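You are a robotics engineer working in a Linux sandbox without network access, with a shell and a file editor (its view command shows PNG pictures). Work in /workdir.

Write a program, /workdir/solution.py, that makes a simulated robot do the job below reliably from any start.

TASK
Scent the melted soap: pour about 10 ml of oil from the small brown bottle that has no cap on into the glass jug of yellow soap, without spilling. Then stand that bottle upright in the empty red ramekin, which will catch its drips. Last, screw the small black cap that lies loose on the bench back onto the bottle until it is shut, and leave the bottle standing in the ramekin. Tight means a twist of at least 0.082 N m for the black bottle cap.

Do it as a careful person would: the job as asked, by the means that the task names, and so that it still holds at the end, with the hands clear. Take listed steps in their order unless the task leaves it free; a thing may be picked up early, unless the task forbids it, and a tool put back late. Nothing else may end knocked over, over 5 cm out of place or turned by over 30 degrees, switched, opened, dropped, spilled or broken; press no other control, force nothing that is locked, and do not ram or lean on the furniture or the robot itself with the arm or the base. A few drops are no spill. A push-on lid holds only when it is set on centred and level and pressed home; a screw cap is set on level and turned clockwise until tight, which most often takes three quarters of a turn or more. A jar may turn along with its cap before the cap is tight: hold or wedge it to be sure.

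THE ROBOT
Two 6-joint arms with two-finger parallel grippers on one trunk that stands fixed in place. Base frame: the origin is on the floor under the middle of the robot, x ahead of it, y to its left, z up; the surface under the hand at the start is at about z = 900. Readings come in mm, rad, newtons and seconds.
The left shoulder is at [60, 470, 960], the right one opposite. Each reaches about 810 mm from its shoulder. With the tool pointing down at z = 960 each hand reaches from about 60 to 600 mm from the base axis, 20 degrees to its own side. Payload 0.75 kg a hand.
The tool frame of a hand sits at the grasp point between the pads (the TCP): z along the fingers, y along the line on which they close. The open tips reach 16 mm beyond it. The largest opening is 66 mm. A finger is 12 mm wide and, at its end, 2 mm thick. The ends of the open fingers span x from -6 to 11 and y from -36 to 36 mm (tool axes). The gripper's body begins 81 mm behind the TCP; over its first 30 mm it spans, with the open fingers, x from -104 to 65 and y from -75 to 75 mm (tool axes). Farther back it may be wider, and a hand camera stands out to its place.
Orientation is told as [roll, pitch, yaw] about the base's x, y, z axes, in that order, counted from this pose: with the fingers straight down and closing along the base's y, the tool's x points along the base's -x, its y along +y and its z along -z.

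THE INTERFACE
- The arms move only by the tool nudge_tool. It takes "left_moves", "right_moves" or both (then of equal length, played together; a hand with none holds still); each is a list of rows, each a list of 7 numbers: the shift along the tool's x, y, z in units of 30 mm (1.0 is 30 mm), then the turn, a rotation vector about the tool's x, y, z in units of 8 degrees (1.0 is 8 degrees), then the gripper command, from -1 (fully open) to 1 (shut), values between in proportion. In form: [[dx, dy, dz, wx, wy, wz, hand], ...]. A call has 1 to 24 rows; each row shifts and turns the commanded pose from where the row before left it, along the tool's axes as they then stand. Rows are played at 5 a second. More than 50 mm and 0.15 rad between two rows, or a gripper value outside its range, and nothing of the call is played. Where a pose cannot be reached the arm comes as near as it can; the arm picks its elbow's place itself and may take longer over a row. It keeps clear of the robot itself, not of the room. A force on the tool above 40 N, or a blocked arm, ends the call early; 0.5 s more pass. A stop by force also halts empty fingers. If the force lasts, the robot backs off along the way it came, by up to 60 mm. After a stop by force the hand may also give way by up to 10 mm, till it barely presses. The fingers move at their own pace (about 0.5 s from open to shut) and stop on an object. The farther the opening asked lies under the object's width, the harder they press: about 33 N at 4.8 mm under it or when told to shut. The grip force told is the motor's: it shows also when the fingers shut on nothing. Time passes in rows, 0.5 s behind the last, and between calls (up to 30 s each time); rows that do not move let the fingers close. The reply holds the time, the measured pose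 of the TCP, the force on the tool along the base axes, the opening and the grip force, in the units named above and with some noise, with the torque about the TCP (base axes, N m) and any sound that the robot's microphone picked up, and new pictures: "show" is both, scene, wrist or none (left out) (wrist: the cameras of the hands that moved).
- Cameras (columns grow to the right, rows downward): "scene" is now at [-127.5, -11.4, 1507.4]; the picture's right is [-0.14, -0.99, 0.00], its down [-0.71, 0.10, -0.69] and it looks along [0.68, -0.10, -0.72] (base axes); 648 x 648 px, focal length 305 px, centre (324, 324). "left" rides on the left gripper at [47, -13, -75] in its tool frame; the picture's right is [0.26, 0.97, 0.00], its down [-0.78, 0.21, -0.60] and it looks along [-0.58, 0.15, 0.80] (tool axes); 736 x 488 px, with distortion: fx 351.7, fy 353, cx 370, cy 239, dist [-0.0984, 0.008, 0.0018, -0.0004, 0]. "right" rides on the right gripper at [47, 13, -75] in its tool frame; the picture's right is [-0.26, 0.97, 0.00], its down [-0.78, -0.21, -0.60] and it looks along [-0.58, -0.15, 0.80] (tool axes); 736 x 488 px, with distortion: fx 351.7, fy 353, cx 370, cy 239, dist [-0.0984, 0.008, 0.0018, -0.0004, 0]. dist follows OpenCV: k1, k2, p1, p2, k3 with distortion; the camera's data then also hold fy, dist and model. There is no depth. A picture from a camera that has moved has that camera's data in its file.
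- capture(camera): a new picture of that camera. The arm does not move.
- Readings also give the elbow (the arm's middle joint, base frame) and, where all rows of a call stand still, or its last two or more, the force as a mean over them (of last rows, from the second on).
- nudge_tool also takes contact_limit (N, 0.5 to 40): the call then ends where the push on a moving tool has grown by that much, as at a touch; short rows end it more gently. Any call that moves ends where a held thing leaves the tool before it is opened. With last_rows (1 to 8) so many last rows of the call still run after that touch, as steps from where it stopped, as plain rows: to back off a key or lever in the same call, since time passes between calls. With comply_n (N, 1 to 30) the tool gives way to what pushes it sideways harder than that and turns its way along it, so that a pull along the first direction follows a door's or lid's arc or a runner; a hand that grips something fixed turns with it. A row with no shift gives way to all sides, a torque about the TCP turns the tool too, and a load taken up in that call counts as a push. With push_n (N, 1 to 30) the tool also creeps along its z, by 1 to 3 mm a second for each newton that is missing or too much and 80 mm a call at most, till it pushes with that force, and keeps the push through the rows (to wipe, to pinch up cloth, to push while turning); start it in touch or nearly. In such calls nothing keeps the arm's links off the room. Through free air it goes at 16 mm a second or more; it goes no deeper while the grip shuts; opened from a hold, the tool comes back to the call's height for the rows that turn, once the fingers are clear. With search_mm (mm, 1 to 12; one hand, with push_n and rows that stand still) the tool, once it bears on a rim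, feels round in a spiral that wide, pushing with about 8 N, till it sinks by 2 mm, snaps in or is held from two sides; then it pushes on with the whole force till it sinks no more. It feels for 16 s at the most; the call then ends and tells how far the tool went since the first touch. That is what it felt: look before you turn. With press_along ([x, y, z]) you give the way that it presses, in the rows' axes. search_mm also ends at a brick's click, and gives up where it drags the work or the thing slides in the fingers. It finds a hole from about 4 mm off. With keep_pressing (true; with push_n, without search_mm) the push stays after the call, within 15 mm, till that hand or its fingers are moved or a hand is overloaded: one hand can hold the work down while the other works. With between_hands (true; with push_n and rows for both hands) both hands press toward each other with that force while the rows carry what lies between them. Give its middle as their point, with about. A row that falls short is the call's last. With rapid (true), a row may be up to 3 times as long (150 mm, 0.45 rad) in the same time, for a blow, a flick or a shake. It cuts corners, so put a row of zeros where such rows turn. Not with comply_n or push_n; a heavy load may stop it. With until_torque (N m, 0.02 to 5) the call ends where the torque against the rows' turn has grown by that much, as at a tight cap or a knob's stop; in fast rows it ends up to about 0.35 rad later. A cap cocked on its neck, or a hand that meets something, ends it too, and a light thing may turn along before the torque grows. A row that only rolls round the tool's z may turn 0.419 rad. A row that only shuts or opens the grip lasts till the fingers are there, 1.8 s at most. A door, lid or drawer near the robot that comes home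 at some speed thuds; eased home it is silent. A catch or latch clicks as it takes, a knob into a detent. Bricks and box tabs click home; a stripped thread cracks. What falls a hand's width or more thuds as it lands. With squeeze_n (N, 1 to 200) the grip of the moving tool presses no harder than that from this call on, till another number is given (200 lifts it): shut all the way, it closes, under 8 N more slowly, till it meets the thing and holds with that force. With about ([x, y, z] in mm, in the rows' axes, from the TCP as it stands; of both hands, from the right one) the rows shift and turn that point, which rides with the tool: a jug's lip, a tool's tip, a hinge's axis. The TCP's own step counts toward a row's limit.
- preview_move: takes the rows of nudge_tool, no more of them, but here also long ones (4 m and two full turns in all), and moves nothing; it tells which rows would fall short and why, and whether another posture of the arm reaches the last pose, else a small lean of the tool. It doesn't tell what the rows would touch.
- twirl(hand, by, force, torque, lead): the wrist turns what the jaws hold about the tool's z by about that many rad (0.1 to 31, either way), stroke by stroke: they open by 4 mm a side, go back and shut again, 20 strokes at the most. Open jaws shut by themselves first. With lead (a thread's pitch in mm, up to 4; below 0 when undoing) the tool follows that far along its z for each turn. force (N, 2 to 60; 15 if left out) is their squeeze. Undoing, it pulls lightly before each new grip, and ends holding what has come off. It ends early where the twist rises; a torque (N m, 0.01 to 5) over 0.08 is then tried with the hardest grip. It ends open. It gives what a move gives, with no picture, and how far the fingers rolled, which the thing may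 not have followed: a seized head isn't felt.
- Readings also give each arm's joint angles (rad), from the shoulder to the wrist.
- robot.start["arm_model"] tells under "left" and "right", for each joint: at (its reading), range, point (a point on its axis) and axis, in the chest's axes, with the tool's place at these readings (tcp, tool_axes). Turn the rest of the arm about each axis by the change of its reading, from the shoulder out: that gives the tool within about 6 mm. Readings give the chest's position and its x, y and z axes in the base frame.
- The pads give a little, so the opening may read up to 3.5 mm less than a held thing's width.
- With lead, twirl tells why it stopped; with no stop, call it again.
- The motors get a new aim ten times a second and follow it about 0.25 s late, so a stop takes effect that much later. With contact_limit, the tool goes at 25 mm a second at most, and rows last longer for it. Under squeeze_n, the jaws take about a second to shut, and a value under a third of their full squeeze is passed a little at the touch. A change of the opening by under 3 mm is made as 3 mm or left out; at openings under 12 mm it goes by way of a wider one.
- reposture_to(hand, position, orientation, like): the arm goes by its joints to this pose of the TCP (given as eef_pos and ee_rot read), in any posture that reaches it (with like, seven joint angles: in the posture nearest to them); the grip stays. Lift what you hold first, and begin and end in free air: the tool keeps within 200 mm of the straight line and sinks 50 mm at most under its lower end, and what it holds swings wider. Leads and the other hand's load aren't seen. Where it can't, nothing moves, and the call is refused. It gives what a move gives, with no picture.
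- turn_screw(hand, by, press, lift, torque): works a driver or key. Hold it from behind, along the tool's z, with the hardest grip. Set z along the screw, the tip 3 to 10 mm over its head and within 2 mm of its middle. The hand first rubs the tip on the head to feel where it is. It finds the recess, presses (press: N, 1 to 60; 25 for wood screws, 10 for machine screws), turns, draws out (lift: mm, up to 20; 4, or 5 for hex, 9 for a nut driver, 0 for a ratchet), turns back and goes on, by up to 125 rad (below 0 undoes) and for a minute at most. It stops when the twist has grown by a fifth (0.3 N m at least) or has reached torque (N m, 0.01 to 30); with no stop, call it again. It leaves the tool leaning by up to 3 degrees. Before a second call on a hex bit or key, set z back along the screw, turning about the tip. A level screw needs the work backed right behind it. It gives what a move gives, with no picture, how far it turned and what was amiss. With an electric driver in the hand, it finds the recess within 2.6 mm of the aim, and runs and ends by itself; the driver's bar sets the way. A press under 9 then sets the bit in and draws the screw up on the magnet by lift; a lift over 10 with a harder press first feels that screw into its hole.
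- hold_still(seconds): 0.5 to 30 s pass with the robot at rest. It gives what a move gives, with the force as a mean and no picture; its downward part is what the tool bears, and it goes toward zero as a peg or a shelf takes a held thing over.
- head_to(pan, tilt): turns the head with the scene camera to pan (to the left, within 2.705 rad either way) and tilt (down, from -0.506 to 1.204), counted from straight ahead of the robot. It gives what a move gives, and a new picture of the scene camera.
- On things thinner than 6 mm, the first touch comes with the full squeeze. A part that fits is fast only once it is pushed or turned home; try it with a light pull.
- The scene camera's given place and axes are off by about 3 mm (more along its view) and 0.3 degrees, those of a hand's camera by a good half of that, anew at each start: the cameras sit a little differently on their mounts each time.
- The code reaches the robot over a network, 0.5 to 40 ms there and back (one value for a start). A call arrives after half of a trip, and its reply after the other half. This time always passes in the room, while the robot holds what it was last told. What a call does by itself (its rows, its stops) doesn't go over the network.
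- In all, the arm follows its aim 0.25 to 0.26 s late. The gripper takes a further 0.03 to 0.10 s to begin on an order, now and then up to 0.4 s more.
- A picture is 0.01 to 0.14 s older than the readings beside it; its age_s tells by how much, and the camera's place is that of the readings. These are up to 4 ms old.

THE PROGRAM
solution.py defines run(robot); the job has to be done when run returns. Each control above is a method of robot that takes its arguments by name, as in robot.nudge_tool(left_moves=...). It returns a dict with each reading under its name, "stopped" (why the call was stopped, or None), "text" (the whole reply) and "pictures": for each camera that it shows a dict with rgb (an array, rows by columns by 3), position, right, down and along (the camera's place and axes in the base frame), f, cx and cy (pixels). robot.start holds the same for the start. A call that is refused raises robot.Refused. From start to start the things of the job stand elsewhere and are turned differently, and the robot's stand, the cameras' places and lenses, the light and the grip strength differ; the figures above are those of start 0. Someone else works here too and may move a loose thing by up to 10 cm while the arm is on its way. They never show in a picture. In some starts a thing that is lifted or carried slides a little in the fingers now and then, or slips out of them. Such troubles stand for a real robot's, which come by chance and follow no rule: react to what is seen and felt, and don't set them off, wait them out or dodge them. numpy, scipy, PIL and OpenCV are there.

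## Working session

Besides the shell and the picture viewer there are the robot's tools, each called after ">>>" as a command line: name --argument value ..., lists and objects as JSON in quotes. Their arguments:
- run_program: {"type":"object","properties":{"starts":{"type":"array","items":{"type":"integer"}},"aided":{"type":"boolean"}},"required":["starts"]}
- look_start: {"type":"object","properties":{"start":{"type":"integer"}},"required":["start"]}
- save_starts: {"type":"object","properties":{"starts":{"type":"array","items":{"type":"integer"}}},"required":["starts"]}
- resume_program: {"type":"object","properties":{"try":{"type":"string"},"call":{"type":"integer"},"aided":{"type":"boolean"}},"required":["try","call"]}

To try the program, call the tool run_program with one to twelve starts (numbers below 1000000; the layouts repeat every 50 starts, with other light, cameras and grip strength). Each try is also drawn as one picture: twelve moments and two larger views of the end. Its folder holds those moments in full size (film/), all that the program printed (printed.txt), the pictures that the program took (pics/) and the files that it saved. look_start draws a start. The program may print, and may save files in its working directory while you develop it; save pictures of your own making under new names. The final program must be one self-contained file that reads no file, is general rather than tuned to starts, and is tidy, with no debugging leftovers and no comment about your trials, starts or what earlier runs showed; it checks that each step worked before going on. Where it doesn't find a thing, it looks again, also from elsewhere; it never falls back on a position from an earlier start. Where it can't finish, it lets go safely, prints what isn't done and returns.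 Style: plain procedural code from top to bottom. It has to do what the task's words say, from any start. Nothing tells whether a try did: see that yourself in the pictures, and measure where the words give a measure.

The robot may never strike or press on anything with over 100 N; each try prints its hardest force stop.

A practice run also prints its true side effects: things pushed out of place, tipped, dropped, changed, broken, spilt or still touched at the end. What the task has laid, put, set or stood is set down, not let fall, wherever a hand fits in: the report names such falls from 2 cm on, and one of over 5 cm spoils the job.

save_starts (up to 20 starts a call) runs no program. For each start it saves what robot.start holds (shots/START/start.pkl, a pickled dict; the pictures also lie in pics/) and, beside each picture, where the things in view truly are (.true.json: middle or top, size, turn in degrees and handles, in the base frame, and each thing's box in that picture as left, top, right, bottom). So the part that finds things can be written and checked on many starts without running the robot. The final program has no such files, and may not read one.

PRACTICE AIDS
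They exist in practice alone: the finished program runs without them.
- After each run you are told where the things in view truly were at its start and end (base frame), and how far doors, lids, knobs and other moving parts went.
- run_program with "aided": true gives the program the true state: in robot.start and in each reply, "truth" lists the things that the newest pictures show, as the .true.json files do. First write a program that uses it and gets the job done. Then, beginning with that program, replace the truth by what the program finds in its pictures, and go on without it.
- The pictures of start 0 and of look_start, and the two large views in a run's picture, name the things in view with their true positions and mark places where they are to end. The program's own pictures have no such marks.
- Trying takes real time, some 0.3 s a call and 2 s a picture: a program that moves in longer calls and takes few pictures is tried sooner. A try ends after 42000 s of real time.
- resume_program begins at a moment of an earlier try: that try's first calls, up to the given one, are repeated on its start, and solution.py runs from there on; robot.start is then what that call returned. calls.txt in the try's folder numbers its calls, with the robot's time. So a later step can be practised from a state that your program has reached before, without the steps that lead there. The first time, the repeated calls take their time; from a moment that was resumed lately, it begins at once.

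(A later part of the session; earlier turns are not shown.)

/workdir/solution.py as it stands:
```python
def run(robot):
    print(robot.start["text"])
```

View /workdir/runs/096_start191/film.png

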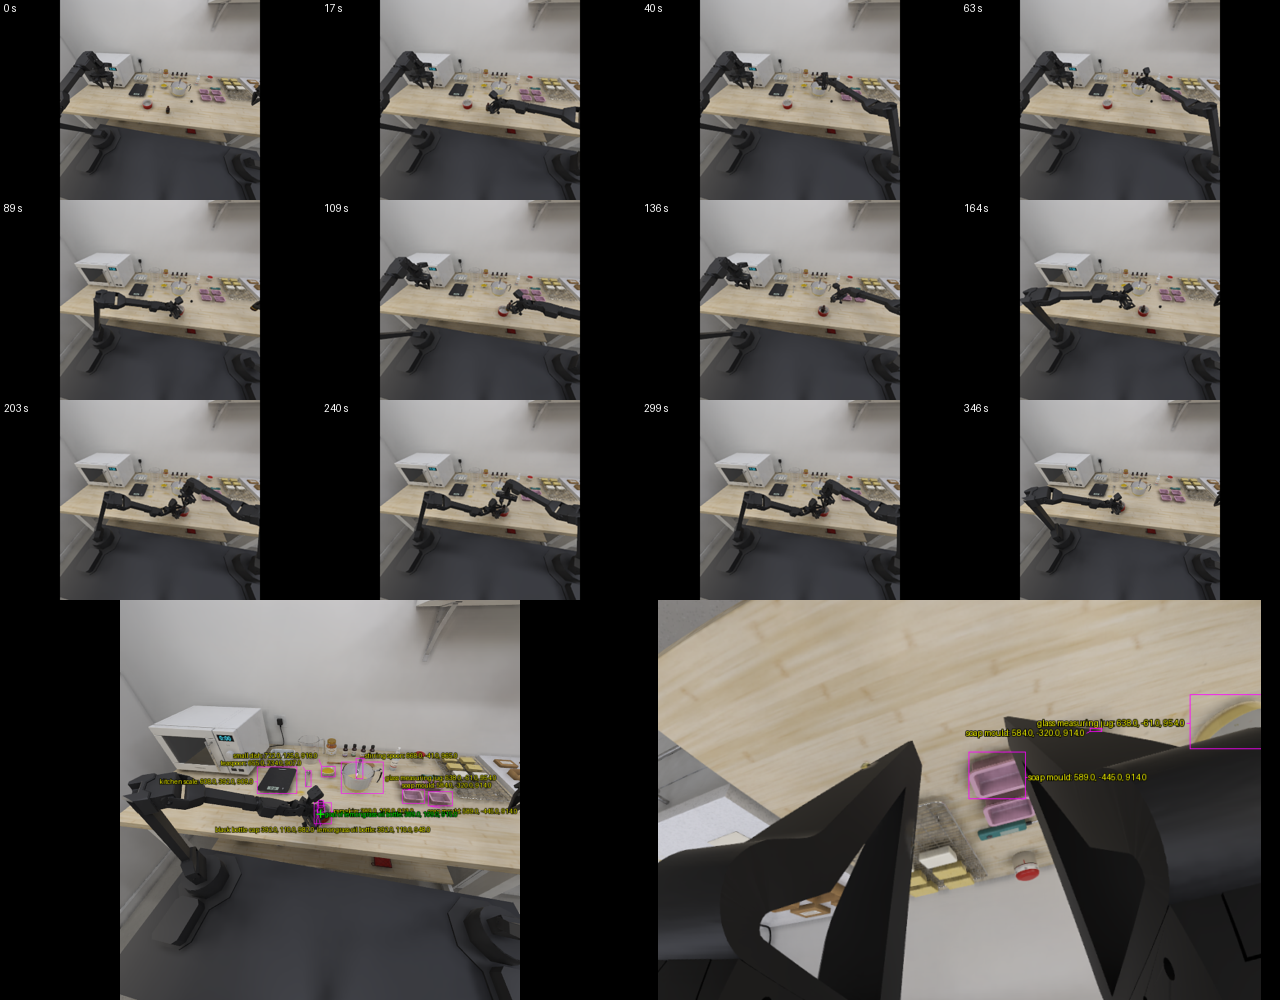

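```bash
cd /workdir; sed -n 308,640p final_094.py
```

```text
    return reply


def resync(hand):
    """Takes the command to be where an unloaded arm would have it."""
    arm, pose = arms[hand], measured(hand)
    arm["bias"] = np.zeros(4)
    arm["sent"] = with_joints(hand, pose, joints(hand, pose) + joint_lag(hand, pose, arm["way"]))


def wait(seconds):
    take_readings(state["robot"].hold_still(seconds=seconds))


def rows_through(hand, poses):
    """The rows of one call that lead through these poses, each with the number of poses that it leaves behind."""
    arm, rows, passed = arms[hand], [], []
    for number, pose in enumerate(poses):
        start, change = arm["sent"], pose - arm["sent"]
        count = int(max(np.linalg.norm(change[:3]) / 45, (np.linalg.norm(change[3:])
                        + abs(bearing(hand, pose) - bearing(hand, start))) / 8.4)) + 1
        for k in range(1, min(count, 24 - len(rows)) + 1):
            target, axes = start + change * k / count, tool_axes(hand, arm["sent"])
            turn = Rotation.from_matrix(axes.T @ tool_axes(hand, target)).as_rotvec(degrees=True)
            rows.append(np.r_[axes.T @ (target - arm["sent"])[:3] / 30, turn / 8, arm["grip"]].tolist())
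            passed.append(number + (k == count))
            arm["sent"] = target
    return rows, passed


def play(hand, poses):
    """Commands one hand through these poses; it is a miss if it is stopped. With the arm stretched out,
    the joints' friction alone can stop it by force, so it then goes on for as long as it gets ahead."""
    arm, stuck = arms[hand], 0
    while poses:
        before, (rows, passed) = measured(hand), rows_through(hand, poses)
        reply = take_readings(state["robot"].nudge_tool(**{hand + "_moves": rows}))
        pose = measured(hand)
        if reply["stopped"]:
            arm["sent"], row = pose, re.search(r"row (\d+)", reply["stopped"])
            stuck += 1 if np.linalg.norm(pose - before) > 3 else 5
            if not row or "force" not in reply["stopped"] or in_reach(hand, pose, pose[3], 520) or stuck > 9:
                arm.update(aim=pose.copy(), bias=np.zeros(4))
                raise Miss(reply["stopped"])
            poses = poses[min(([0] + passed)[int(row[1]) - 1], len(poses) - 1):]
        else:
            poses = poses[passed[-1]:]
            if "out of reach" in reply["text"] and not poses:
                resync(hand)


def go(hand, point=None, tilt=None, roll=None, lean=None, step=28.0, turn=6.0, free=True):
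    """Moves the TCP along a straight line, leading each joint by its friction.
    step and turn are per row; free says that the tool ends in free air."""
    arm, start = arms[hand], measured(hand)
    start[4:] = arm["sent"][4:]
    aim = arm["aim"].copy()
    for place, value in ((slice(0, 3), point), (3, tilt), (4, roll), (5, lean)):
        if value is not None:
            aim[place] = value
    change = aim - start
    swing = np.linalg.norm(change[3:]) + abs(bearing(hand, aim) - bearing(hand, start))
    count = int(max(np.linalg.norm(change[:3]) / step, swing / turn)) + 1
    path = [start + change * k / count for k in range(count + 1)]
    angles = [joints(hand, pose) for pose in path]
    poses, anchor, way = [], angles[0], arm["way"]
    for k in range(1, count + 1):
        moves = np.abs(angles[k] - anchor) > 0.0015
        way = np.where(moves, np.sign(angles[k] - anchor), way)
        anchor = np.where(moves, angles[k], anchor)
        for i in (0, 1) if k == 1 and (way != arm["way"]).any() else (k,):
            poses.append(with_joints(hand, path[i], angles[i] + joint_lag(hand, path[i], way) + arm["bias"]))
    arm["aim"], arm["way"] = aim, way
    play(hand, poses + poses[-1:])
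    pose = measured(hand)
    if free and np.linalg.norm((pose - aim)[:3]) < 25:
        lag = joints(hand, arm["sent"]) - joints(hand, pose)
        arm["bias"] = np.clip(lag - joint_lag(hand, pose, way), -0.04, 0.04)


def shift(hand, by, **options):
    return go(hand, measured(hand)[:3] + by, **options)


def settle(hand, within=1.0, tries=3):
    """Repeats the last move's end until the tool is that close to it."""
    for _ in range(tries):
        error = arms[hand]["aim"] - measured(hand)
        if np.linalg.norm(error[:3]) < within and abs(error[3]) < 0.8 * within:
            return
        go(hand)


def send_joints(hand, angles):
    """Commands these joint angles. A joint whose command stays the same is held still by its friction."""
    arm = arms[hand]
    play(hand, [with_joints(hand, arm["sent"], angles)] * 2)
    arm["aim"][:4] = measured(hand)[:4]


def trim(hand, by, tries=4):
    """A fine shift across the fingers, made with the waist and the wrist alone."""
    arm, goal = arms[hand], measured(hand)[:3] + by
    for _ in range(tries):
        pose = measured(hand)
        across = tool_axes(hand, np.r_[pose[:4], 0, 0]).T @ (goal - pose[:3])
        miss = np.array([across[1], 0, 0, across[0]])
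        miss[np.abs(miss) < 0.3] = 0
        if not miss.any():
            return
        way = np.where(miss, np.sign(miss), arm["way"])
        slack = 0.55 * (joint_lag(hand, pose, way) - joint_lag(hand, pose, arm["way"]))
        arm["way"] = way
        send_joints(hand, joints(hand, arm["sent"]) + slack + miss / [apart(pose, SHOULDER[hand]), 1, 1, HAND])


def sink(hand, depth):
    """Lowers the tool with the shoulder alone, or presses with about 1 N for each mm that is blocked.
    Gives how far the tool went down."""
    arm, pose = arms[hand], measured(hand)
    arm["way"][1] = np.sign(depth)
    angles = joints(hand, arm["sent"])
    angles[1] = (joints(hand, pose) + joint_lag(hand, pose, arm["way"]) + arm["bias"])[1]
    send_joints(hand, angles + [0, depth / apart(pose, SHOULDER[hand]), 0, 0])
    return pose[2] - measured(hand)[2]


def lower(hand, most):
    """Lowers the tool till it is blocked (True) or has gone down that far (False)."""
    floor = measured(hand)[2] - most
    while measured(hand)[2] > floor:
        if sink(hand, 6) < 1.5 and sink(hand, 10) < 1.5:
            return True
    return False


def hover_at(hand, low, high):
    """Brings the tool to between these heights with the shoulder alone."""
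    arm = arms[hand]
    for _ in range(9):
        pose, way = measured(hand), arm["way"].copy()
        if low < pose[2] < high:
            return
        way[1] = 1 if pose[2] > low else -1
        slack = 0.5 * (joint_lag(hand, pose, way) - joint_lag(hand, pose, arm["way"]))
        arm["way"] = way
        send_joints(hand, joints(hand, arm["sent"]) + slack + [0, 0.007 * way[1], 0, 0])


def relax(hand):
    """Ends every push, so that the tool stays where it is when it lets go."""
    arm, pose = arms[hand], measured(hand)
    arm["way"] = np.zeros(4)
    send_joints(hand, joints(hand, pose) + joint_lag(hand, pose, arm["way"]) + arm["bias"])


def twist(hand):
    """The torque against a clockwise turn of the fingers, in N m."""
    return -float(tool_frame(hand)[1][:, 2] @ reading(hand, "wrist_torque"))


def roll_to(hand, roll):
    """Turns the tool about its fingers and nothing else."""
    arm = arms[hand]
    arm["aim"][4] = roll
    play(hand, [np.r_[arm["sent"][:4], roll, arm["sent"][5]]] * 2)


def set_gap(hand, gap):
    """Opens or shuts the fingers; gives the gap that they come to."""
    arms[hand]["grip"] = 1 - 2 * gap / WIDEST
    play(hand, [arms[hand]["sent"]] * 3)
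    return reading(hand, "finger_gap")


def begin(robot):
    state.clear()
    state.update(robot=robot, places={}, poured=0.0)
    take_readings(robot.start)
    for hand in SHOULDER:
        arms[hand] = dict(sent=measured(hand), aim=measured(hand), way=np.zeros(4), bias=np.zeros(4),
                          grip=-1.0, holds=None, gap=WIDEST, offset=np.zeros(3), slant=np.zeros(2))


def rise(hand):
    """Up to above everything on the bench. A slanting hand draws back on the way if it is empty or far out."""
    pose = measured(hand)
    if pose[2] < 1050:
        straight = pose[3] < 15 or (arms[hand]["holds"] and in_reach(hand, np.r_[pose[:2], 1070], min(pose[3], 55)))
        back = outward(hand, pose) * (not straight)
        for by, tilt, step in ((30 * UP - 20 * back, pose[3], 10),
                               ((1070 - pose[2]) * UP - 70 * back, min(pose[3], 55), 24)):
            above = pose[:3] + by
            while not in_reach(hand, above, tilt, FULL_STRETCH):
                above -= 3 * outward(hand, above)
            go(hand, above, tilt, step=step)


def park(hand, tilt=15):
    """Up and out to the hand's own side, clear of the bench and of the scene camera's view."""
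    rise(hand)
    rest = np.array([300.0, SHOULDER[hand][1], 1150.0])
    if apart(measured(hand), rest) > 60:
        go(hand, rest, tilt, 0, 0, step=38, turn=7.5)


def hand_picture(hand):
    """A picture of the hand's camera with its own fingers marked as blocked."""
    camera = dict(state["robot"].capture(camera=hand)["pictures"][hand])
    point, axes = tool_frame(hand)
    for sign in (-1, 1):
        tip, root = (np.array([(x, sign * (reading(hand, "finger_gap") / 2 + y), z)
                               for x in (-width, width) for y in thickness])
                     for z, width, thickness in ((16.5, 6.5, (0.5, 3.5)), (-52, 29, (5, 26))))
        block(camera, point + np.concatenate(np.linspace(tip, root, 6)) @ axes.T)
    return camera


def plumb(hand, point):
    """The true vertical as it lies in this hand's readings."""
    out = outward(hand, point)
    return unit(UP + np.radians(arms[hand]["slant"]) @ np.array([out, np.cross(UP, out)]))


def sight(hand, thing, foot, side, depth=None, axis=None, camera=None, least=0.45, free_tilt=4.0):
    """Looks for the thing near foot with the hand's camera; None if it is not there."""
    axis = plumb(hand, foot) if axis is None else axis
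    seen = find_near(camera or hand_picture(hand), thing, foot, axis, side, depth or side, free_tilt)
    return seen if seen["score"] > least and seen["share"] > 0.75 * least else None


def note_slant(hand, seen, trust=0.6):
    """A standing thing shows how the true vertical lies in this hand's readings."""
    out = outward(hand, seen["foot"])
    slant = np.degrees([seen["axis"] @ out, seen["axis"] @ np.cross(UP, out)])
    arms[hand]["slant"] = trust * slant + (1 - trust) * arms[hand]["slant"]


def level(hand, tilt):
    """Tilt, roll and lean that truly give this tilt, with the fingers closing level."""
    forward, sideways = arms[hand]["slant"]
    if tilt < 15:
        return tilt - forward, 0.0, -sideways
    return tilt - forward, -sideways / np.sin(np.radians(tilt)), 0.0


# ---------------------------------------------------------------- finding, holding and letting go

RAMEKIN_FLOOR, RAMEKIN_TOP, RAMEKIN_WALL = 8.0, 46.0, 42.0
BOTTLE_HEIGHT, GRIP_HEIGHT, JUG_TOP = 78.6, 44.0, 109.0
BOTTLE_GAP, CAP_GAP = 31.0, 21.3
# For the scene camera: outline, least score, and the radius that the thing takes up on the bench.
ON_BENCH = {"open bottle": (BOTTLE, 0.8, 20), "jug": (JUG, 0.65, 100),
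            "ramekin": (RAMEKIN, 0.68, 60), "loose cap": (CAP, 0.86, 30)}


def need(result, otherwise):
    if not result:
        raise Miss(otherwise)
    return result


def scene_picture():
    if state["scene"] is None:
        state["scene"] = state["robot"].capture(camera="scene")["pictures"]["scene"]
    return state["scene"]


def on_arc(hand, distance, angle):
    """The spot on the bench at that distance from the shoulder and that angle toward the other arm."""
    angle = np.radians(angle if hand == "right" else -angle)
    return np.r_[SHOULDER[hand][:2] + distance * np.array([np.cos(angle), np.sin(angle)]), BENCH]


def views():
    """Pictures of the bench: as things stand, then with open hands parked and the head turned, then from the hands."""
    yield scene_picture()
    free_hands = [hand for hand in ("right", "left") if arms[hand]["grip"] < 1]
    for hand in free_hands:
        park(hand)
    pan, tilt = state["robot"].start["head pan, tilt"]
    for swing in (0, -0.3, 0.3, 0):
        take_readings(state["robot"].head_to(pan=pan + swing, tilt=tilt))
        yield scene_picture()
    for hand in free_hands:
        for angle in (10, 35):
            go(hand, on_arc(hand, 450, angle) + 200 * UP, 15, 0, 0)
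            camera = hand_picture(hand)
            park(hand)
            yield camera


def locate(name):
    """Where the thing stands, from the first view that shows it."""
    thing, least, _ = ON_BENCH[name]
    for camera in views():
        score, foot = find_on_bench(camera, thing)
        if score > least:
            state["places"][name] = foot
            return foot
    raise GiveUp("the " + name + " is not seen standing anywhere on the bench")


def glance(name):
    """The thing's last known place, brought up to date if the scene camera sees it as things stand."""
    thing, least, _ = ON_BENCH[name]
    area = (state["places"][name], (60, 60)) if name in state["places"] else ()
    score, foot = find_on_bench(scene_picture(), thing, *area)
    if score > least:
        state["places"][name] = foot
    return state["places"].get(name)


def room_at(spot, name=None):
    """How far the things other than the named one are from that spot."""
    return min([110] + [apart(spot, place) - ON_BENCH[other][2]
                        for other, place in state["places"].items() if other != name])


def free_spot(hand, distance, angle, name=None):
    """The spot on that arc and near that angle which has most room for the named thing."""
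    spots = [on_arc(hand, distance, angle + aside) for aside in (0, 4, -4, 8, -8, 12, -12, 16, -16)]
    return max(spots, key=lambda spot: room_at(spot, name))


def in_tool(hand, seen):
    point, axes = tool_frame(hand)
    return dict(foot=axes.T @ (seen["foot"] - point), axis=axes.T @ seen["axis"])


def in_base(hand, held):
    point, axes = tool_frame(hand)
    return dict(foot=point + axes @ held["foot"], axis=axes @ held["axis"])
```

```bash
cd /workdir; sed -n 640,975p final_094.py
```

```text
    return dict(foot=point + axes @ held["foot"], axis=axes @ held["axis"])


def carried_foot(hand):
    return in_base(hand, arms[hand]["holds"])["foot"]


def carrying_tilt(hand):
    """The tool's tilt at which what it carries is upright."""
    axis = arms[hand]["holds"]["axis"]
    return np.degrees(np.arctan2(-axis[0], -axis[2]))


def block_round(camera, thing, radius, low, high):
    """Blocks what a cylinder on the thing's axis covers."""
    across = unit(np.cross(thing["axis"], thing["foot"] - camera["position"]))
    angle = np.linspace(0, 2 * np.pi, 24)[:, None]
    ring = thing["foot"] + radius * (np.cos(angle) * across + np.sin(angle) * np.cross(thing["axis"], across))
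    block(camera, np.r_[ring + low * thing["axis"], ring + high * thing["axis"]])


def sight_held(hand, thing, held, camera=None):
    """Where the thing now lies in the fingers, since it may slide; None if it is not seen there.
    The search widens for as long as the outline fits poorly."""
    was, camera, best = in_base(hand, held), camera or hand_picture(hand), None
    for side, free_tilt in ((0, 3), (6, 4), (16, 15)):
        seen = sight(hand, thing, was["foot"], side, axis=was["axis"], camera=camera, least=0.5, free_tilt=free_tilt)
        if seen and (not best or seen["share"] > best["share"] + 0.1):
            best = seen
        if best and best["share"] > 0.75:
            break
    return best and in_tool(hand, best)


def slid(held, before, height):
    """How far a thing's point at that height has moved in the fingers."""
    return np.linalg.norm(held["foot"] - before["foot"] + height * (held["axis"] - before["axis"]))


def lift(hand, thing, seen, gap):
    """Shuts the fingers on the thing, lifts it and checks that it came along without sliding."""
    arm, held = arms[hand], in_tool(hand, seen)
    arm["gap"] = set_gap(hand, 0)
    need(abs(arm["gap"] - gap) < 2.5, "the fingers did not shut on it")
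    arm["holds"] = held
    shift(hand, 13 * UP, step=7)
    need(firm_grip(hand), "it did not stay in the fingers")
    arm["holds"] = sight_held(hand, thing, held) or held
    if (held["foot"] - arm["holds"]["foot"]) @ held["axis"] > 4:
        let_down(hand)
        raise Miss("it slid in the fingers")


def firm_grip(hand):
    """Whether the fingers are as far apart as when they took hold."""
    return abs(reading(hand, "finger_gap") - arms[hand]["gap"]) < 3


def withdraw(hand):
    """Takes the hand up and away. It lets go first, unless it carries something."""
    arm = arms[hand]
    if arm["grip"] == 1 and not arm["holds"]:
        relax(hand)
        set_gap(hand, max(reading(hand, "finger_gap") + 13, 18))
    park(hand, max(carrying_tilt(hand) if arm["holds"] else 0, 15))


def let_down(hand):
    """Feels for the bench with a thing that has slid in the fingers, and lets go of it there."""
    under = carried_foot(hand) - arms[hand]["offset"]
    if under[2] > BENCH + 50 and (room_at(under) < 25 or not 330 < under[0] < 490):
        rise(hand)
        shift(hand, flat(free_spot(hand, 500, 40) - carried_foot(hand)))
    shift(hand, min(0, BENCH + 45 - carried_foot(hand)[2]) * UP, step=20)
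    lower(hand, 70)
    arms[hand]["holds"] = None
    withdraw(hand)


def clear_hands():
    """Takes both hands away. Of what they carry, they keep only what lies firmly in the fingers."""
    wait(0.5)
    for hand in ("right", "left"):
        if reading(hand, "finger_gap") < 8:
            arms[hand]["holds"] = None
        if arms[hand]["holds"] and measured(hand)[3] > 40 and abs(measured(hand)[4]) > 25:
            roll_to(hand, 0)
        if arms[hand]["holds"] and not firm_grip(hand):
            let_down(hand)
        withdraw(hand)


def put_down(hand, foot):
    """Sets what the hand carries down on foot, coming from above, and lets go."""
    go(hand, None, *level(hand, carrying_tilt(hand)))
    for _ in range(3):
        if apart(foot, carried_foot(hand)) > 4:
            way = foot - carried_foot(hand)
            shift(hand, flat(way) + min(0, way[2] + 130) * UP, step=20)
    shift(hand, foot + 11 * UP - carried_foot(hand), step=12)
    need(lower(hand, 30), "nothing was felt under what the hand carries")
    need(carried_foot(hand)[2] < foot[2] + 18, "what the hand carries met something on its way down")
    arms[hand]["holds"] = None
    withdraw(hand)


def persist(step, *args):
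    """Does a step; after a miss it takes the hands away and begins that step anew."""
    for tries_left in (3, 2, 1, 0):
        try:
            return step(*args)
        except Miss as miss:
            if not tries_left:
                raise GiveUp(str(miss))
            clear_hands()


# ---------------------------------------------------------------- the bottle and the oil

DOSE = 10.0
TIP_STEP = 1.4
ML_PER_DEGREE = 1.05
# The oil runs steadily once so many drops have been counted.
# The mean tilt at which they fell, the first fifth aside, lets out so many ml.
STEADY_DROPS, STEADY_ML = 20, 3.0


def take_bottle():
    """Picks the bottle up with the hand that is nearer to it and to the jug. Gives that hand."""
    jug, place = state["places"]["jug"], locate("open bottle")
    hand = min(arms, key=lambda side: max(apart(jug, SHOULDER[side]) - 50, apart(place, SHOULDER[side])))
    tilt, out = least_tilt(hand, place + GRIP_HEIGHT * UP, 47, 62) or 62, outward(hand, place)
    foot = place + arms[hand]["offset"]
    set_gap(hand, WIDEST)
    go(hand, foot - 105 * out + 150 * UP, *level(hand, tilt))
    go(hand, foot - 105 * out + 105 * UP)
    seen = need(sight(hand, BOTTLE, foot, 44, 32, least=0.6), "the bottle is not where it was seen")
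    place = glance("open bottle")
    for back, height, side in ((56, 72, 24), (24, 52, 12), (3, GRIP_HEIGHT, 6)):
        note_slant(hand, seen)
        go(hand, seen["foot"] + height * seen["axis"] - back * out, *level(hand, tilt), step=16)
        if height == GRIP_HEIGHT:
            settle(hand, 1.5, 2)
        seen = need(sight(hand, BOTTLE, seen["foot"], side), "the bottle was lost from sight")
    arms[hand]["offset"] = seen["foot"] - place
    del state["places"]["open bottle"]
    lift(hand, BOTTLE, seen, BOTTLE_GAP)
    return hand


def bottle_hand():
    """The hand that carries the bottle; it is picked up first if neither does."""
    return next((hand for hand in arms if arms[hand]["holds"]), None) or persist(take_bottle)


def held_bottle(hand, slack, camera=None):
    """Looks how the upright bottle lies in the fingers now.
    If it has slid by more than slack, it is set down to be gripped anew."""
    arm = arms[hand]
    need(firm_grip(hand), "the bottle slipped in the fingers")
    held = sight_held(hand, BOTTLE, arm["holds"], camera)
    arm["holds"] = held or arm["holds"]
    if not held or -held["foot"] @ held["axis"] > GRIP_HEIGHT + slack or not 36 < carrying_tilt(hand) < 75:
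        let_down(hand)
        raise Miss("the bottle slid in the fingers")
    return held


def mouth_of(bottle):
    return bottle["foot"] + BOTTLE_HEIGHT * bottle["axis"]


def bottle_tilt(hand, pose):
    return np.degrees(np.arccos(tool_axes(hand, pose) @ arms[hand]["holds"]["axis"] @ plumb(hand, pose)))


def roll_for(hand, pose, tilt):
    """The roll that tilts the bottle so far, with the camera coming out on top."""
    rolls = np.arange(0.0, 166.0) * (1 if hand == "right" else -1)
    tilts = [bottle_tilt(hand, np.r_[pose[:4], roll, pose[5]]) for roll in rolls]
    return np.interp(tilt, np.maximum.accumulate(tilts), rolls)


def tip_to(hand, tilt):
    roll_to(hand, roll_for(hand, measured(hand), tilt))


def pouring_pose(hand, jug):
    """The pose in which the tipped bottle lies over the jug, its mouth short of the middle.
    The steeper the tool, the farther the oil falls from the lower finger."""
    held, foot = arms[hand]["holds"], jug + arms[hand]["offset"]
    easy = [(tilt, 16, STRETCH) for tilt in np.arange(max(58, 107 - carrying_tilt(hand)), 70, 2)]
    for tilt, short, stretch in easy + [(70, 24, STRETCH), (74, 28, STRETCH), (78, 32, FULL_STRETCH)]:
        pose = np.r_[foot + (JUG_TOP + 55) * UP, level(hand, tilt)[0], 0, 0]
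        pose[4] = roll_for(hand, pose, 85)
        pose[:3] -= flat(tool_axes(hand, pose) @ (mouth_of(held) + 8 * held["axis"])) + short * outward(hand, foot)
        if in_reach(hand, pose, pose[3], stretch):
            return pose
    raise GiveUp("the jug is out of reach")


def over_jug():
    """Brings the bottle over the jug, half tipped, and checks that the jug is still there. Gives the hand."""
    jug = locate("jug")
    hand = bottle_hand()
    held, pose = arms[hand]["holds"], pouring_pose(hand, jug)
    rise(hand)
    held_bottle(hand, 8)
    go(hand, pose[:3] + 25 * UP - 70 * outward(hand, pose), pose[3])
    go(hand, pose[:3] + 15 * UP - 8 * outward(hand, pose), step=16)
    held_bottle(hand, 8)
    go(hand, pose[:3], roll=roll_for(hand, pose, 55))
    _, now = find_on_bench(scene_picture(), JUG, jug, (90, 90))
    need(apart(now, jug) < 20, "the jug is not where it was seen")
    arms[hand]["holds"] = need(sight_held(hand, BOTTLE, arms[hand]["holds"]), "the bottle is not seen in the fingers")
    need(slid(arms[hand]["holds"], held, BOTTLE_HEIGHT) < 12, "the bottle slid in the fingers")
    return hand


def follow_slide(hand, camera=None):
    """Keeps track of a tipped bottle that slides in the fingers."""
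    arm = arms[hand]
    held = need(firm_grip(hand) and sight_held(hand, BOTTLE, arm["holds"], camera), "the bottle slipped over the jug")
    if max(slid(held, arm["holds"], height) for height in (0, BOTTLE_HEIGHT)) > 3:
        arm["holds"] = held


def count_drops(hand):
    """Counts the falling drops, up to two a picture, as spots under the bottle's mouth in which six pictures
    of the still hand differ. Edges in the background are left out, since they flicker with the least tremor."""
    pictures = []
    for _ in range(6):
        pictures.append(hand_picture(hand))
        time.sleep(0.09)
    follow_slide(hand, pictures[0])
    camera, bottle = pictures[-1], in_base(hand, arms[hand]["holds"])
    block_round(camera, bottle, 17.2, 0, 53)
    block_round(camera, bottle, 9.2, 50, BOTTLE_HEIGHT - 0.3)
    below = dict(camera, blocked=np.zeros_like(camera["blocked"]))
    block_round(below, dict(foot=bottle["foot"] + (BOTTLE_HEIGHT - 3) * bottle["axis"], axis=-UP), 15, 0, 60)
    zone = (below["blocked"] > 0) & (camera["blocked"] == 0)
    need(zone.any(), "the bottle's mouth is hidden")
    images = [np.log(cv2.GaussianBlur(picture["rgb"].astype(np.float32), (0, 0), 1.5) + 20) for picture in pictures]
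    images = np.array([image - np.median(image[zone], 0) for image in images])
    still = np.median(images, 0)
    edges = cv2.morphologyEx(still.mean(-1), cv2.MORPH_GRADIENT, np.ones((9, 9), np.uint8))
    spots = zone & (np.abs(images - still).max(-1) - edges > 0.045)
    return sum(min(cv2.connectedComponents(image.astype(np.uint8))[0] - 1, 2) for image in spots)


def pour():
    """Tips the bottle in small steps till the oil runs steadily, whatever its filling,
    then on by the angle that lets out the rest of the dose."""
    before, drops = state["poured"], []
    if before > 0.8 * DOSE:
        return
    hand = over_jug()
    for tilt in np.arange(72.0, 101.0, TIP_STEP):
        tip_to(hand, tilt)
        drops = (drops + [tilt] * count_drops(hand))[:STEADY_DROPS]
        if drops:
            steady = STEADY_ML + ML_PER_DEGREE * (tilt - np.mean(drops[len(drops) // 5:]))
            state["poured"] = before + steady * len(drops) / STEADY_DROPS
        if len(drops) == STEADY_DROPS or state["poured"] >= DOSE:
            break
    else:
        raise GiveUp("too little oil was seen to leave the bottle")
    part = max(DOSE - state["poured"], 0) / 3
    for _ in range(3):
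        tilt += part / ML_PER_DEGREE
        tip_to(hand, tilt)
        state["poured"] += part
        follow_slide(hand)
    wait(8)
    tip_to(hand, 45)
    wait(2)
    roll_to(hand, 0)
    shift(hand, 15 * UP - 25 * outward(hand, measured(hand)), step=8)


def stand_bottle(slider):
    """Stands the bottle in the ramekin, a little toward the hand that will hold it there
    and away from the side on which the slider takes the wall."""
    hand = bottle_hand()
    rise(hand)
    parked = apart(measured(hand), SHOULDER[hand]) < 300
    if not in_reach(hand, glance("ramekin") + 110 * UP, carrying_tilt(hand)) or parked:
        withdraw(hand)
        if hand != slider:
            bring_ramekin(slider)
        locate("ramekin")
    place = state["places"]["ramekin"]
    foot, out = place + arms[hand]["offset"], outward(hand, place)
    held_bottle(hand, 13)
    go(hand, foot - 45 * out + 150 * UP, *level(hand, carrying_tilt(hand)))
    for back, side in ((32, 36), (12, 12)):
        shift(hand, foot - back * out + 66 * UP - carried_foot(hand), step=16)
        camera = hand_picture(hand)
        block_round(camera, in_base(hand, held_bottle(hand, 18, camera)), 17.5, 0, BOTTLE_HEIGHT)
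        seen = need(sight(hand, RAMEKIN_RIM, foot, side, 16, camera=camera, least=0.4, free_tilt=1),
                    "the ramekin is not where it was seen")
        foot = seen["foot"]
    foot = foot + 58 * flat(seen["axis"]) - 6 * outward("left", place) - 4 * pinch_side(slider, place)
    put_down(hand, foot + RAMEKIN_FLOOR * UP)
    need(stands_in_ramekin(BOTTLE_TOP), "the bottle is not seen standing in the ramekin")


def stands_in_ramekin(bottle):
    """Whether an upright outline fits within the wall, which that of a leaning bottle does not."""
    place = locate("ramekin")
    seen = find_near(scene_picture(), bottle, place + RAMEKIN_FLOOR * UP, UP, 26, 0, 0.5)
    return seen["score"] > 0.5 and seen["share"] > 0.55 and apart(seen["foot"], place) < 25


# ---------------------------------------------------------------- the ramekin
# The right hand turns the cap with its fingers straight down while the left one holds the bottle.
# They can do that only near the middle of the bench's edge, so the ramekin is slid there and back.

def pinch_side(hand, place):
    """Across the hand's way and toward the robot, where the gripper's body is clear of the jug."""
    return np.cross(UP, outward(hand, place)) * (1 if hand == "right" else -1)


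def pinch_ramekin(hand, place, tilt):
    """Takes the ramekin by its wall. Gives its middle as this hand reads it."""
    out = outward(hand, place)
    foot = place + arms[hand]["offset"]
    set_gap(hand, 40)
    go(hand, foot - 95 * out + 160 * UP, *level(hand, tilt))
    go(hand, foot - 95 * out + 115 * UP)
    seen = need(sight(hand, RAMEKIN, foot, 44, 32), "the ramekin is not where it was seen")
    place = glance("ramekin")
    set_gap(hand, 19)
    for back, height, side in ((50, 42, 20), (14, 21, 10), (7, -1, None)):
        note_slant(hand, seen, 0.8)
        rim = seen["foot"] + RAMEKIN_TOP * seen["axis"]
```

```bash
cd /workdir; cp probe_empty.py solution.py
```

```text
(no output)
```

>>> resume_program --try "094_start184" --call 117

```text
start 184: the program ran to its end; ended at 129 s after 9 calls; force stops 0; side effects: lemongrass oil tipped; spilled 13 ml or g; lemongrass oil is still touched; something was spilt; picture: runs/097_start184/film.png
truly, at the start (base frame, mm): lemongrass oil bottle middle [364.0, 2.0, 939.0], turned 6.0 degrees; glass measuring jug middle [636.0, -48.0, 954.0], turned 108.0 degrees; ramekin middle [413.0, 271.0, 923.0], turned 158.0 degrees; kitchen scale tare button middle [530.0, 348.0, 919.0], slid to -0.0 (shut 0.0, open 2.0); microwave time dial middle [612.0, 642.0, 1046.0], turned to 0.0 degrees (shut 0.0, open 330.0); soap mould middle [580.0, -431.0, 914.0], turned -89.0 degrees; kitchen scale middle [615.0, 405.0, 909.0], turned -89.0 degrees; soap mould middle [577.0, -306.0, 914.0], turned -89.0 degrees; microwave start button middle [622.0, 620.0, 946.0], slid to -0.0 (shut 0.0, open 2.0); microwave stop button middle [621.0, 664.0, 946.0], slid to -0.0 (shut 0.0, open 2.0)
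truly, at the end (base frame, mm): lemongrass oil bottle middle [466.0, -367.0, 1035.0], turned 57.0 degrees; glass measuring jug middle [636.0, -48.0, 954.0], turned 108.0 degrees; ramekin middle [413.0, 271.0, 923.0], turned 158.0 degrees; soap mould middle [577.0, -306.0, 914.0], turned -89.0 degrees; soap mould middle [580.0, -431.0, 914.0], turned -89.0 degrees; black bottle cap middle [518.0, -162.0, 908.0], turned -89.0 degrees; soap mould middle [677.0, -304.0, 914.0], turned -89.0 degrees; soap mould middle [680.0, -429.0, 914.0], turned -89.0 degrees; probe thermometer middle [774.0, -394.0, 908.0], turned -89.0 degrees; kitchen scale tare button middle [530.0, 348.0, 919.0], slid to -0.0 (shut 0.0, open 2.0); microwave time dial middle [612.0, 642.0, 1046.0], turned to 0.0 degrees (shut 0.0, open 330.0); spray button middle [836.0, -250.0, 1035.0], slid to -0.0 (shut 0.0, open 6.0); alcohol spray bottle middle [836.0, -250.0, 961.0], turned -89.0 degrees; stirring spoon middle [666.0, -29.0, 965.0], turned 169.0 degrees; kitchen scale middle [615.0, 405.0, 909.0], turned -89.0 degrees; goat milk soap bar middle [790.0, -606.0, 929.0], turned -86.0 degrees
truly, parts that move: kitchen scale tare button slides from 0 (shut) to 2 (open) mm: -0 at the start, -0 to -0 on the way, -0 at the end; microwave time dial turns from 0 (shut) to 330 (open) degrees: 0 at the start, 0 to 0 on the way, 0 at the end; microwave start button slides from 0 (shut) to 2 (open) mm: -0 at the start, -0 to -0 on the way, -0 at the end; microwave stop button slides from 0 (shut) to 2 (open) mm: -0 at the start, -0 to -0 on the way, -0 at the end; spray button slides from 0 (shut) to 6 (open) mm: -0 at the start, -0 to -0 on the way, -0 at the end; on key of the thermometer slides from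 0 (shut) to 2 (open) mm: -0 at the start, -0 to -0 on the way, -0 at the end
emptied [ 466. -362. 1028.   89.  160.   -0.] 29.5
```

>>> resume_program --try "094_start185" --call 118

```text
start 185: the program ran to its end; ended at 129 s after 9 calls; force stops 0; side effects: lemongrass oil tipped; spilled 12 ml or g; lemongrass oil is still touched; something was spilt; picture: runs/098_start185/film.png
truly, at the start (base frame, mm): lemongrass oil bottle middle [429.0, 4.0, 939.0], turned -123.0 degrees; glass measuring jug middle [644.0, -66.0, 954.0], turned 107.0 degrees; ramekin middle [515.0, 180.0, 923.0], turned 177.0 degrees; kitchen scale tare button middle [541.0, 331.0, 919.0], slid to -0.0 (shut 0.0, open 2.0); soap mould middle [584.0, -448.0, 914.0], turned -89.0 degrees; microwave time dial middle [626.0, 624.0, 1046.0], turned to 0.0 degrees (shut 0.0, open 330.0); soap mould middle [582.0, -323.0, 914.0], turned -89.0 degrees; kitchen scale middle [626.0, 387.0, 909.0], turned -89.0 degrees; microwave start button middle [635.0, 602.0, 946.0], slid to -0.0 (shut 0.0, open 2.0); microwave stop button middle [634.0, 646.0, 946.0], slid to -0.0 (shut 0.0, open 2.0); black bottle cap middle [525.0, -179.0, 908.0], turned -89.0 degrees
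truly, at the end (base frame, mm): lemongrass oil bottle middle [480.0, -364.0, 1036.0], turned 172.0 degrees; glass measuring jug middle [644.0, -66.0, 954.0], turned 107.0 degrees; ramekin middle [515.0, 180.0, 923.0], turned 177.0 degrees; soap mould middle [582.0, -323.0, 914.0], turned -89.0 degrees; soap mould middle [584.0, -448.0, 914.0], turned -89.0 degrees; black bottle cap middle [525.0, -179.0, 908.0], turned -89.0 degrees; soap mould middle [682.0, -322.0, 914.0], turned -89.0 degrees; soap mould middle [684.0, -447.0, 914.0], turned -89.0 degrees; probe thermometer middle [778.0, -413.0, 908.0], turned -89.0 degrees; kitchen scale tare button middle [541.0, 331.0, 919.0], slid to -0.0 (shut 0.0, open 2.0); microwave time dial middle [626.0, 624.0, 1046.0], turned to 0.0 degrees (shut 0.0, open 330.0); stirring spoon middle [674.0, -48.0, 965.0], turned 169.0 degrees; alcohol spray bottle middle [841.0, -270.0, 961.0], turned -89.0 degrees; kitchen scale middle [626.0, 387.0, 909.0], turned -89.0 degrees; microwave start button middle [635.0, 602.0, 946.0], slid to -0.0 (shut 0.0, open 2.0); goat milk soap bar middle [792.0, -625.0, 929.0], turned -87.0 degrees
truly, parts that move: kitchen scale tare button slides from 0 (shut) to 2 (open) mm: -0 at the start, -0 to -0 on the way, -0 at the end; microwave time dial turns from 0 (shut) to 330 (open) degrees: 0 at the start, 0 to 0 on the way, 0 at the end; microwave start button slides from 0 (shut) to 2 (open) mm: -0 at the start, -0 to -0 on the way, -0 at the end; microwave stop button slides from 0 (shut) to 2 (open) mm: -0 at the start, -0 to -0 on the way, -0 at the end; spray button slides from 0 (shut) to 6 (open) mm: -0 at the start, -0 to -0 on the way, -0 at the end; on key of the thermometer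 slides from 0 (shut) to 2 (open) mm: -0 at the start, -0 to -0 on the way, -0 at the end
emptied [ 466. -359. 1028.   89.  160.    0.] 30.4
```

>>> resume_program --try "094_start186" --call 111

```text
start 186: the program ran to its end; ended at 128 s after 9 calls; force stops 0; side effects: lemongrass oil tipped; spilled 12 ml or g; lemongrass oil is still touched; something was spilt; picture: runs/099_start186/film.png
truly, at the start (base frame, mm): lemongrass oil bottle middle [479.0, 29.0, 939.0], turned -72.0 degrees; glass measuring jug middle [629.0, -98.0, 954.0], turned 105.0 degrees; ramekin middle [355.0, 134.0, 923.0], turned -136.0 degrees; soap mould middle [553.0, -477.0, 914.0], turned -92.0 degrees; soap mould middle [556.0, -352.0, 914.0], turned -92.0 degrees; microwave time dial middle [642.0, 593.0, 1046.0], turned to 0.0 degrees (shut 0.0, open 330.0); black bottle cap middle [506.0, -205.0, 908.0], turned -92.0 degrees; microwave start button middle [650.0, 570.0, 946.0], slid to -0.0 (shut 0.0, open 2.0); kitchen scale middle [632.0, 356.0, 909.0], turned -92.0 degrees; soap mould middle [653.0, -480.0, 914.0], turned -92.0 degrees; microwave stop button middle [652.0, 614.0, 946.0], slid to -0.0 (shut 0.0, open 2.0); soap mould middle [656.0, -355.0, 914.0], turned -92.0 degrees
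truly, at the end (base frame, mm): lemongrass oil bottle middle [466.0, -378.0, 1032.0], turned 126.0 degrees; glass measuring jug middle [629.0, -98.0, 954.0], turned 105.0 degrees; ramekin middle [355.0, 134.0, 923.0], turned -136.0 degrees; soap mould middle [556.0, -352.0, 914.0], turned -92.0 degrees; soap mould middle [553.0, -477.0, 914.0], turned -92.0 degrees; black bottle cap middle [506.0, -205.0, 908.0], turned -92.0 degrees; soap mould middle [656.0, -355.0, 914.0], turned -92.0 degrees; soap mould middle [653.0, -480.0, 914.0], turned -92.0 degrees; probe thermometer middle [749.0, -450.0, 908.0], turned -92.0 degrees; spray button middle [818.0, -309.0, 1035.0], slid to -0.0 (shut 0.0, open 6.0); stirring spoon middle [661.0, -80.0, 965.0], turned 166.0 degrees; alcohol spray bottle middle [818.0, -309.0, 961.0], turned -92.0 degrees; microwave time dial middle [642.0, 593.0, 1046.0], turned to 0.0 degrees (shut 0.0, open 330.0); goat milk soap bar middle [753.0, -663.0, 929.0], turned -89.0 degrees; microwave start button middle [650.0, 570.0, 946.0], slid to -0.0 (shut 0.0, open 2.0); kitchen scale middle [632.0, 356.0, 909.0], turned -92.0 degrees
truly, parts that move: microwave time dial turns from 0 (shut) to 330 (open) degrees: 0 at the start, 0 to 0 on the way, 0 at the end; microwave start button slides from 0 (shut) to 2 (open) mm: -0 at the start, -0 to -0 on the way, -0 at the end; microwave stop button slides from 0 (shut) to 2 (open) mm: -0 at the start, -0 to -0 on the way, -0 at the end; spray button slides from 0 (shut) to 6 (open) mm: -0 at the start, -0 to -0 on the way, -0 at the end; on key of the thermometer slides from 0 (shut) to 2 (open) mm: -0 at the start, -0 to -0 on the way, -0 at the end
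emptied [ 463. -360. 1027.   89.  160.   -0.] 32.0
```

>>> resume_program --try "094_start187" --call 102

```text
start 187: the program ran to its end; ended at 125 s after 9 calls; force stops 0; side effects: lemongrass oil tipped; spilled 12 ml or g; lemongrass oil is still touched; something was spilt; picture: runs/100_start187/film.png
truly, at the start (base frame, mm): lemongrass oil bottle middle [372.0, -44.0, 939.0], turned 62.0 degrees; glass measuring jug middle [662.0, -104.0, 954.0], turned 108.0 degrees; ramekin middle [435.0, 74.0, 923.0], turned -75.0 degrees; microwave time dial middle [636.0, 586.0, 1046.0], turned to 0.0 degrees (shut 0.0, open 330.0); soap mould middle [607.0, -487.0, 914.0], turned -89.0 degrees; soap mould middle [603.0, -362.0, 914.0], turned -89.0 degrees; microwave start button middle [646.0, 564.0, 946.0], slid to -0.0 (shut 0.0, open 2.0); microwave stop button middle [645.0, 608.0, 946.0], slid to -0.0 (shut 0.0, open 2.0); black bottle cap middle [545.0, -218.0, 908.0], turned -89.0 degrees; kitchen scale middle [640.0, 350.0, 909.0], turned -89.0 degrees
truly, at the end (base frame, mm): lemongrass oil bottle middle [467.0, -354.0, 1033.0], turned -6.0 degrees; glass measuring jug middle [662.0, -104.0, 954.0], turned 108.0 degrees; ramekin middle [435.0, 74.0, 923.0], turned -75.0 degrees; soap mould middle [603.0, -362.0, 914.0], turned -89.0 degrees; black bottle cap middle [545.0, -218.0, 908.0], turned -89.0 degrees; soap mould middle [607.0, -487.0, 914.0], turned -89.0 degrees; soap mould middle [703.0, -359.0, 914.0], turned -89.0 degrees; soap mould middle [707.0, -484.0, 914.0], turned -89.0 degrees; stirring spoon middle [692.0, -85.0, 965.0], turned 169.0 degrees; microwave time dial middle [636.0, 586.0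, 1046.0], turned to 0.0 degrees (shut 0.0, open 330.0); probe thermometer middle [801.0, -449.0, 908.0], turned -89.0 degrees; spray button middle [862.0, -305.0, 1035.0], slid to -0.0 (shut 0.0, open 6.0); alcohol spray bottle middle [862.0, -305.0, 961.0], turned -89.0 degrees; microwave start button middle [646.0, 564.0, 946.0], slid to -0.0 (shut 0.0, open 2.0); microwave stop button middle [645.0, 608.0, 946.0], slid to -0.0 (shut 0.0, open 2.0); kitchen scale middle [640.0, 350.0, 909.0], turned -89.0 degrees
truly, parts that move: microwave time dial turns from 0 (shut) to 330 (open) degrees: 0 at the start, 0 to 0 on the way, 0 at the end; microwave start button slides from 0 (shut) to 2 (open) mm: -0 at the start, -0 to -0 on the way, -0 at the end; microwave stop button slides from 0 (shut) to 2 (open) mm: -0 at the start, -0 to -0 on the way, -0 at the end; spray button slides from 0 (shut) to 6 (open) mm: -0 at the start, -0 to -0 on the way, -0 at the end; on key of the thermometer slides from 0 (shut) to 2 (open) mm: -0 at the start, -0 to -0 on the way, -0 at the end
emptied [ 466. -362. 1028.   90.  160.   -0.] 30.9
```

>>> resume_program --try "094_start188" --call 118

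```text
start 188: the program ran to its end; ended at 133 s after 9 calls; force stops 0; side effects: lemongrass oil tipped; spilled 11 ml or g; lemongrass oil is still touched; something was spilt; picture: runs/101_start188/film.png
truly, at the start (base frame, mm): lemongrass oil bottle middle [508.0, 106.0, 939.0], turned -108.0 degrees; glass measuring jug middle [711.0, 125.0, 954.0], turned 113.0 degrees; ramekin middle [447.0, 300.0, 923.0], turned -30.0 degrees
truly, at the end (base frame, mm): lemongrass oil bottle middle [493.0, 452.0, 1027.0], turned 76.0 degrees; glass measuring jug middle [711.0, 125.0, 954.0], turned 113.0 degrees; ramekin middle [447.0, 300.0, 923.0], turned -30.0 degrees; kitchen scale middle [646.0, 574.0, 909.0], turned -83.0 degrees; teaspoon middle [705.0, 420.0, 907.0], turned 12.0 degrees; small dish middle [780.0, 317.0, 916.0], turned -83.0 degrees; microwave start button middle [632.0, 789.0, 946.0], slid to -0.0 (shut 0.0, open 2.0); microwave time dial middle [621.0, 810.0, 1046.0], turned to 0.0 degrees (shut 0.0, open 330.0); stirring spoon middle [739.0, 147.0, 965.0], turned 175.0 degrees; microwave stop button middle [627.0, 833.0, 946.0], slid to -0.0 (shut 0.0, open 2.0); melting jug middle [913.0, 450.0, 972.0], turned -53.0 degrees; soap base tub middle [855.0, 640.0, 925.0], turned -83.0 degrees; cube of soap base middle [892.0, 596.0, 916.0], turned -76.0 degrees; cube of soap base middle [850.0, 688.0, 916.0], turned -75.0 degrees
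truly, parts that move: spray button slides from 0 (shut) to 6 (open) mm: -0 at the start, -0 to -0 on the way, -0 at the end; microwave time dial turns from 0 (shut) to 330 (open) degrees: 0 at the start, 0 to 0 on the way, 0 at the end; microwave start button slides from 0 (shut) to 2 (open) mm: -0 at the start, -0 to -0 on the way, -0 at the end; microwave stop button slides from 0 (shut) to 2 (open) mm: -0 at the start, -0 to -0 on the way, -0 at the end
emptied [ 480.  448. 1027.   90. -160.    0.] 30.8
```

>>> resume_program --try "094_start189" --call 149

```text
start 189: the program ran to its end; ended at 161 s after 9 calls; force stops 0; side effects: lemongrass oil tipped; spilled 11 ml or g; lemongrass oil is still touched; something was spilt; picture: runs/102_start189/film.png
truly, at the start (base frame, mm): lemongrass oil bottle middle [548.0, -255.0, 939.0], turned 4.0 degrees; glass measuring jug middle [704.0, -139.0, 954.0], turned 111.0 degrees; ramekin middle [455.0, 92.0, 923.0], turned -35.0 degrees; microwave time dial middle [640.0, 548.0, 1046.0], turned to 0.0 degrees (shut 0.0, open 330.0); microwave start button middle [650.0, 527.0, 946.0], slid to -0.0 (shut 0.0, open 2.0); microwave stop button middle [647.0, 571.0, 946.0], slid to -0.0 (shut 0.0, open 2.0)
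truly, at the end (base frame, mm): lemongrass oil bottle middle [481.0, -366.0, 1025.0], turned 37.0 degrees; glass measuring jug middle [704.0, -139.0, 954.0], turned 111.0 degrees; ramekin middle [455.0, 92.0, 923.0], turned -35.0 degrees; black bottle cap middle [593.0, -260.0, 908.0], turned -85.0 degrees; soap mould middle [659.0, -400.0, 914.0], turned -85.0 degrees; soap mould middle [669.0, -525.0, 914.0], turned -85.0 degrees; soap mould middle [759.0, -392.0, 914.0], turned -85.0 degrees; soap mould middle [769.0, -517.0, 914.0], turned -85.0 degrees; stirring spoon middle [733.0, -119.0, 965.0], turned 173.0 degrees; microwave time dial middle [640.0, 548.0, 1046.0], turned to 0.0 degrees (shut 0.0, open 330.0); microwave start button middle [650.0, 527.0, 946.0], slid to -0.0 (shut 0.0, open 2.0); microwave stop button middle [647.0, 571.0, 946.0], slid to -0.0 (shut 0.0, open 2.0); probe thermometer middle [861.0, -476.0, 908.0], turned -85.0 degrees; spray button middle [914.0, -329.0, 1035.0], slid to -0.0 (shut 0.0, open 6.0); alcohol spray bottle middle [914.0, -329.0, 961.0], turned -85.0 degrees
truly, parts that move: microwave time dial turns from 0 (shut) to 330 (open) degrees: 0 at the start, 0 to 0 on the way, 0 at the end; microwave start button slides from 0 (shut) to 2 (open) mm: -0 at the start, -0 to -0 on the way, -0 at the end; microwave stop button slides from 0 (shut) to 2 (open) mm: -0 at the start, -0 to -0 on the way, -0 at the end; spray button slides from 0 (shut) to 6 (open) mm: -0 at the start, -0 to -0 on the way, -0 at the end
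emptied [ 465. -361. 1030.   90.  160.    0.] 31.1
```

>>> resume_program --try "094_start190" --call 109

```text
start 190: the program ran to its end; ended at 126 s after 9 calls; force stops 0; side effects: lemongrass oil tipped; spilled 10 ml or g; lemongrass oil is still touched; something was spilt; picture: runs/103_start190/film.png
truly, at the start (base frame, mm): lemongrass oil bottle middle [373.0, 53.0, 939.0], turned 48.0 degrees; glass measuring jug middle [644.0, -60.0, 954.0], turned 108.0 degrees; ramekin middle [433.0, 168.0, 923.0], turned 117.0 degrees; microwave time dial middle [614.0, 630.0, 1046.0], turned to 0.0 degrees (shut 0.0, open 330.0); soap mould middle [591.0, -443.0, 914.0], turned -88.0 degrees; soap mould middle [587.0, -318.0, 914.0], turned -88.0 degrees; kitchen scale middle [619.0, 394.0, 909.0], turned -88.0 degrees; microwave start button middle [624.0, 608.0, 946.0], slid to -0.0 (shut 0.0, open 2.0); microwave stop button middle [622.0, 652.0, 946.0], slid to -0.0 (shut 0.0, open 2.0); black bottle cap middle [527.0, -175.0, 908.0], turned -88.0 degrees
truly, at the end (base frame, mm): lemongrass oil bottle middle [474.0, -384.0, 1029.0], turned 14.0 degrees; glass measuring jug middle [644.0, -60.0, 954.0], turned 108.0 degrees; ramekin middle [433.0, 168.0, 923.0], turned 117.0 degrees; soap mould middle [591.0, -443.0, 914.0], turned -88.0 degrees; soap mould middle [587.0, -318.0, 914.0], turned -88.0 degrees; black bottle cap middle [527.0, -175.0, 908.0], turned -88.0 degrees; soap mould middle [691.0, -440.0, 914.0], turned -88.0 degrees; soap mould middle [687.0, -315.0, 914.0], turned -88.0 degrees; probe thermometer middle [785.0, -404.0, 908.0], turned -88.0 degrees; on key of the thermometer middle [787.0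, -493.0, 916.0], slid to -0.0 (shut 0.0, open 2.0); microwave time dial middle [614.0, 630.0, 1046.0], turned to 0.0 degrees (shut 0.0, open 330.0); spray button middle [845.0, -259.0, 1035.0], slid to -0.0 (shut 0.0, open 6.0); alcohol spray bottle middle [845.0, -259.0, 961.0], turned -88.0 degrees; stirring spoon middle [674.0, -40.0, 965.0], turned 170.0 degrees; kitchen scale middle [619.0, 394.0, 909.0], turned -88.0 degrees; microwave start button middle [624.0, 608.0, 946.0], slid to -0.0 (shut 0.0, open 2.0)
truly, parts that move: microwave time dial turns from 0 (shut) to 330 (open) degrees: 0 at the start, 0 to 0 on the way, 0 at the end; microwave start button slides from 0 (shut) to 2 (open) mm: -0 at the start, -0 to -0 on the way, -0 at the end; microwave stop button slides from 0 (shut) to 2 (open) mm: -0 at the start, -0 to -0 on the way, -0 at the end; spray button slides from 0 (shut) to 6 (open) mm: -0 at the start, -0 to -0 on the way, -0 at the end; on key of the thermometer slides from 0 (shut) to 2 (open) mm: -0 at the start, -0 to -0 on the way, -0 at the end
emptied [ 466. -361. 1029.   90.  160.    0.] 30.4
```

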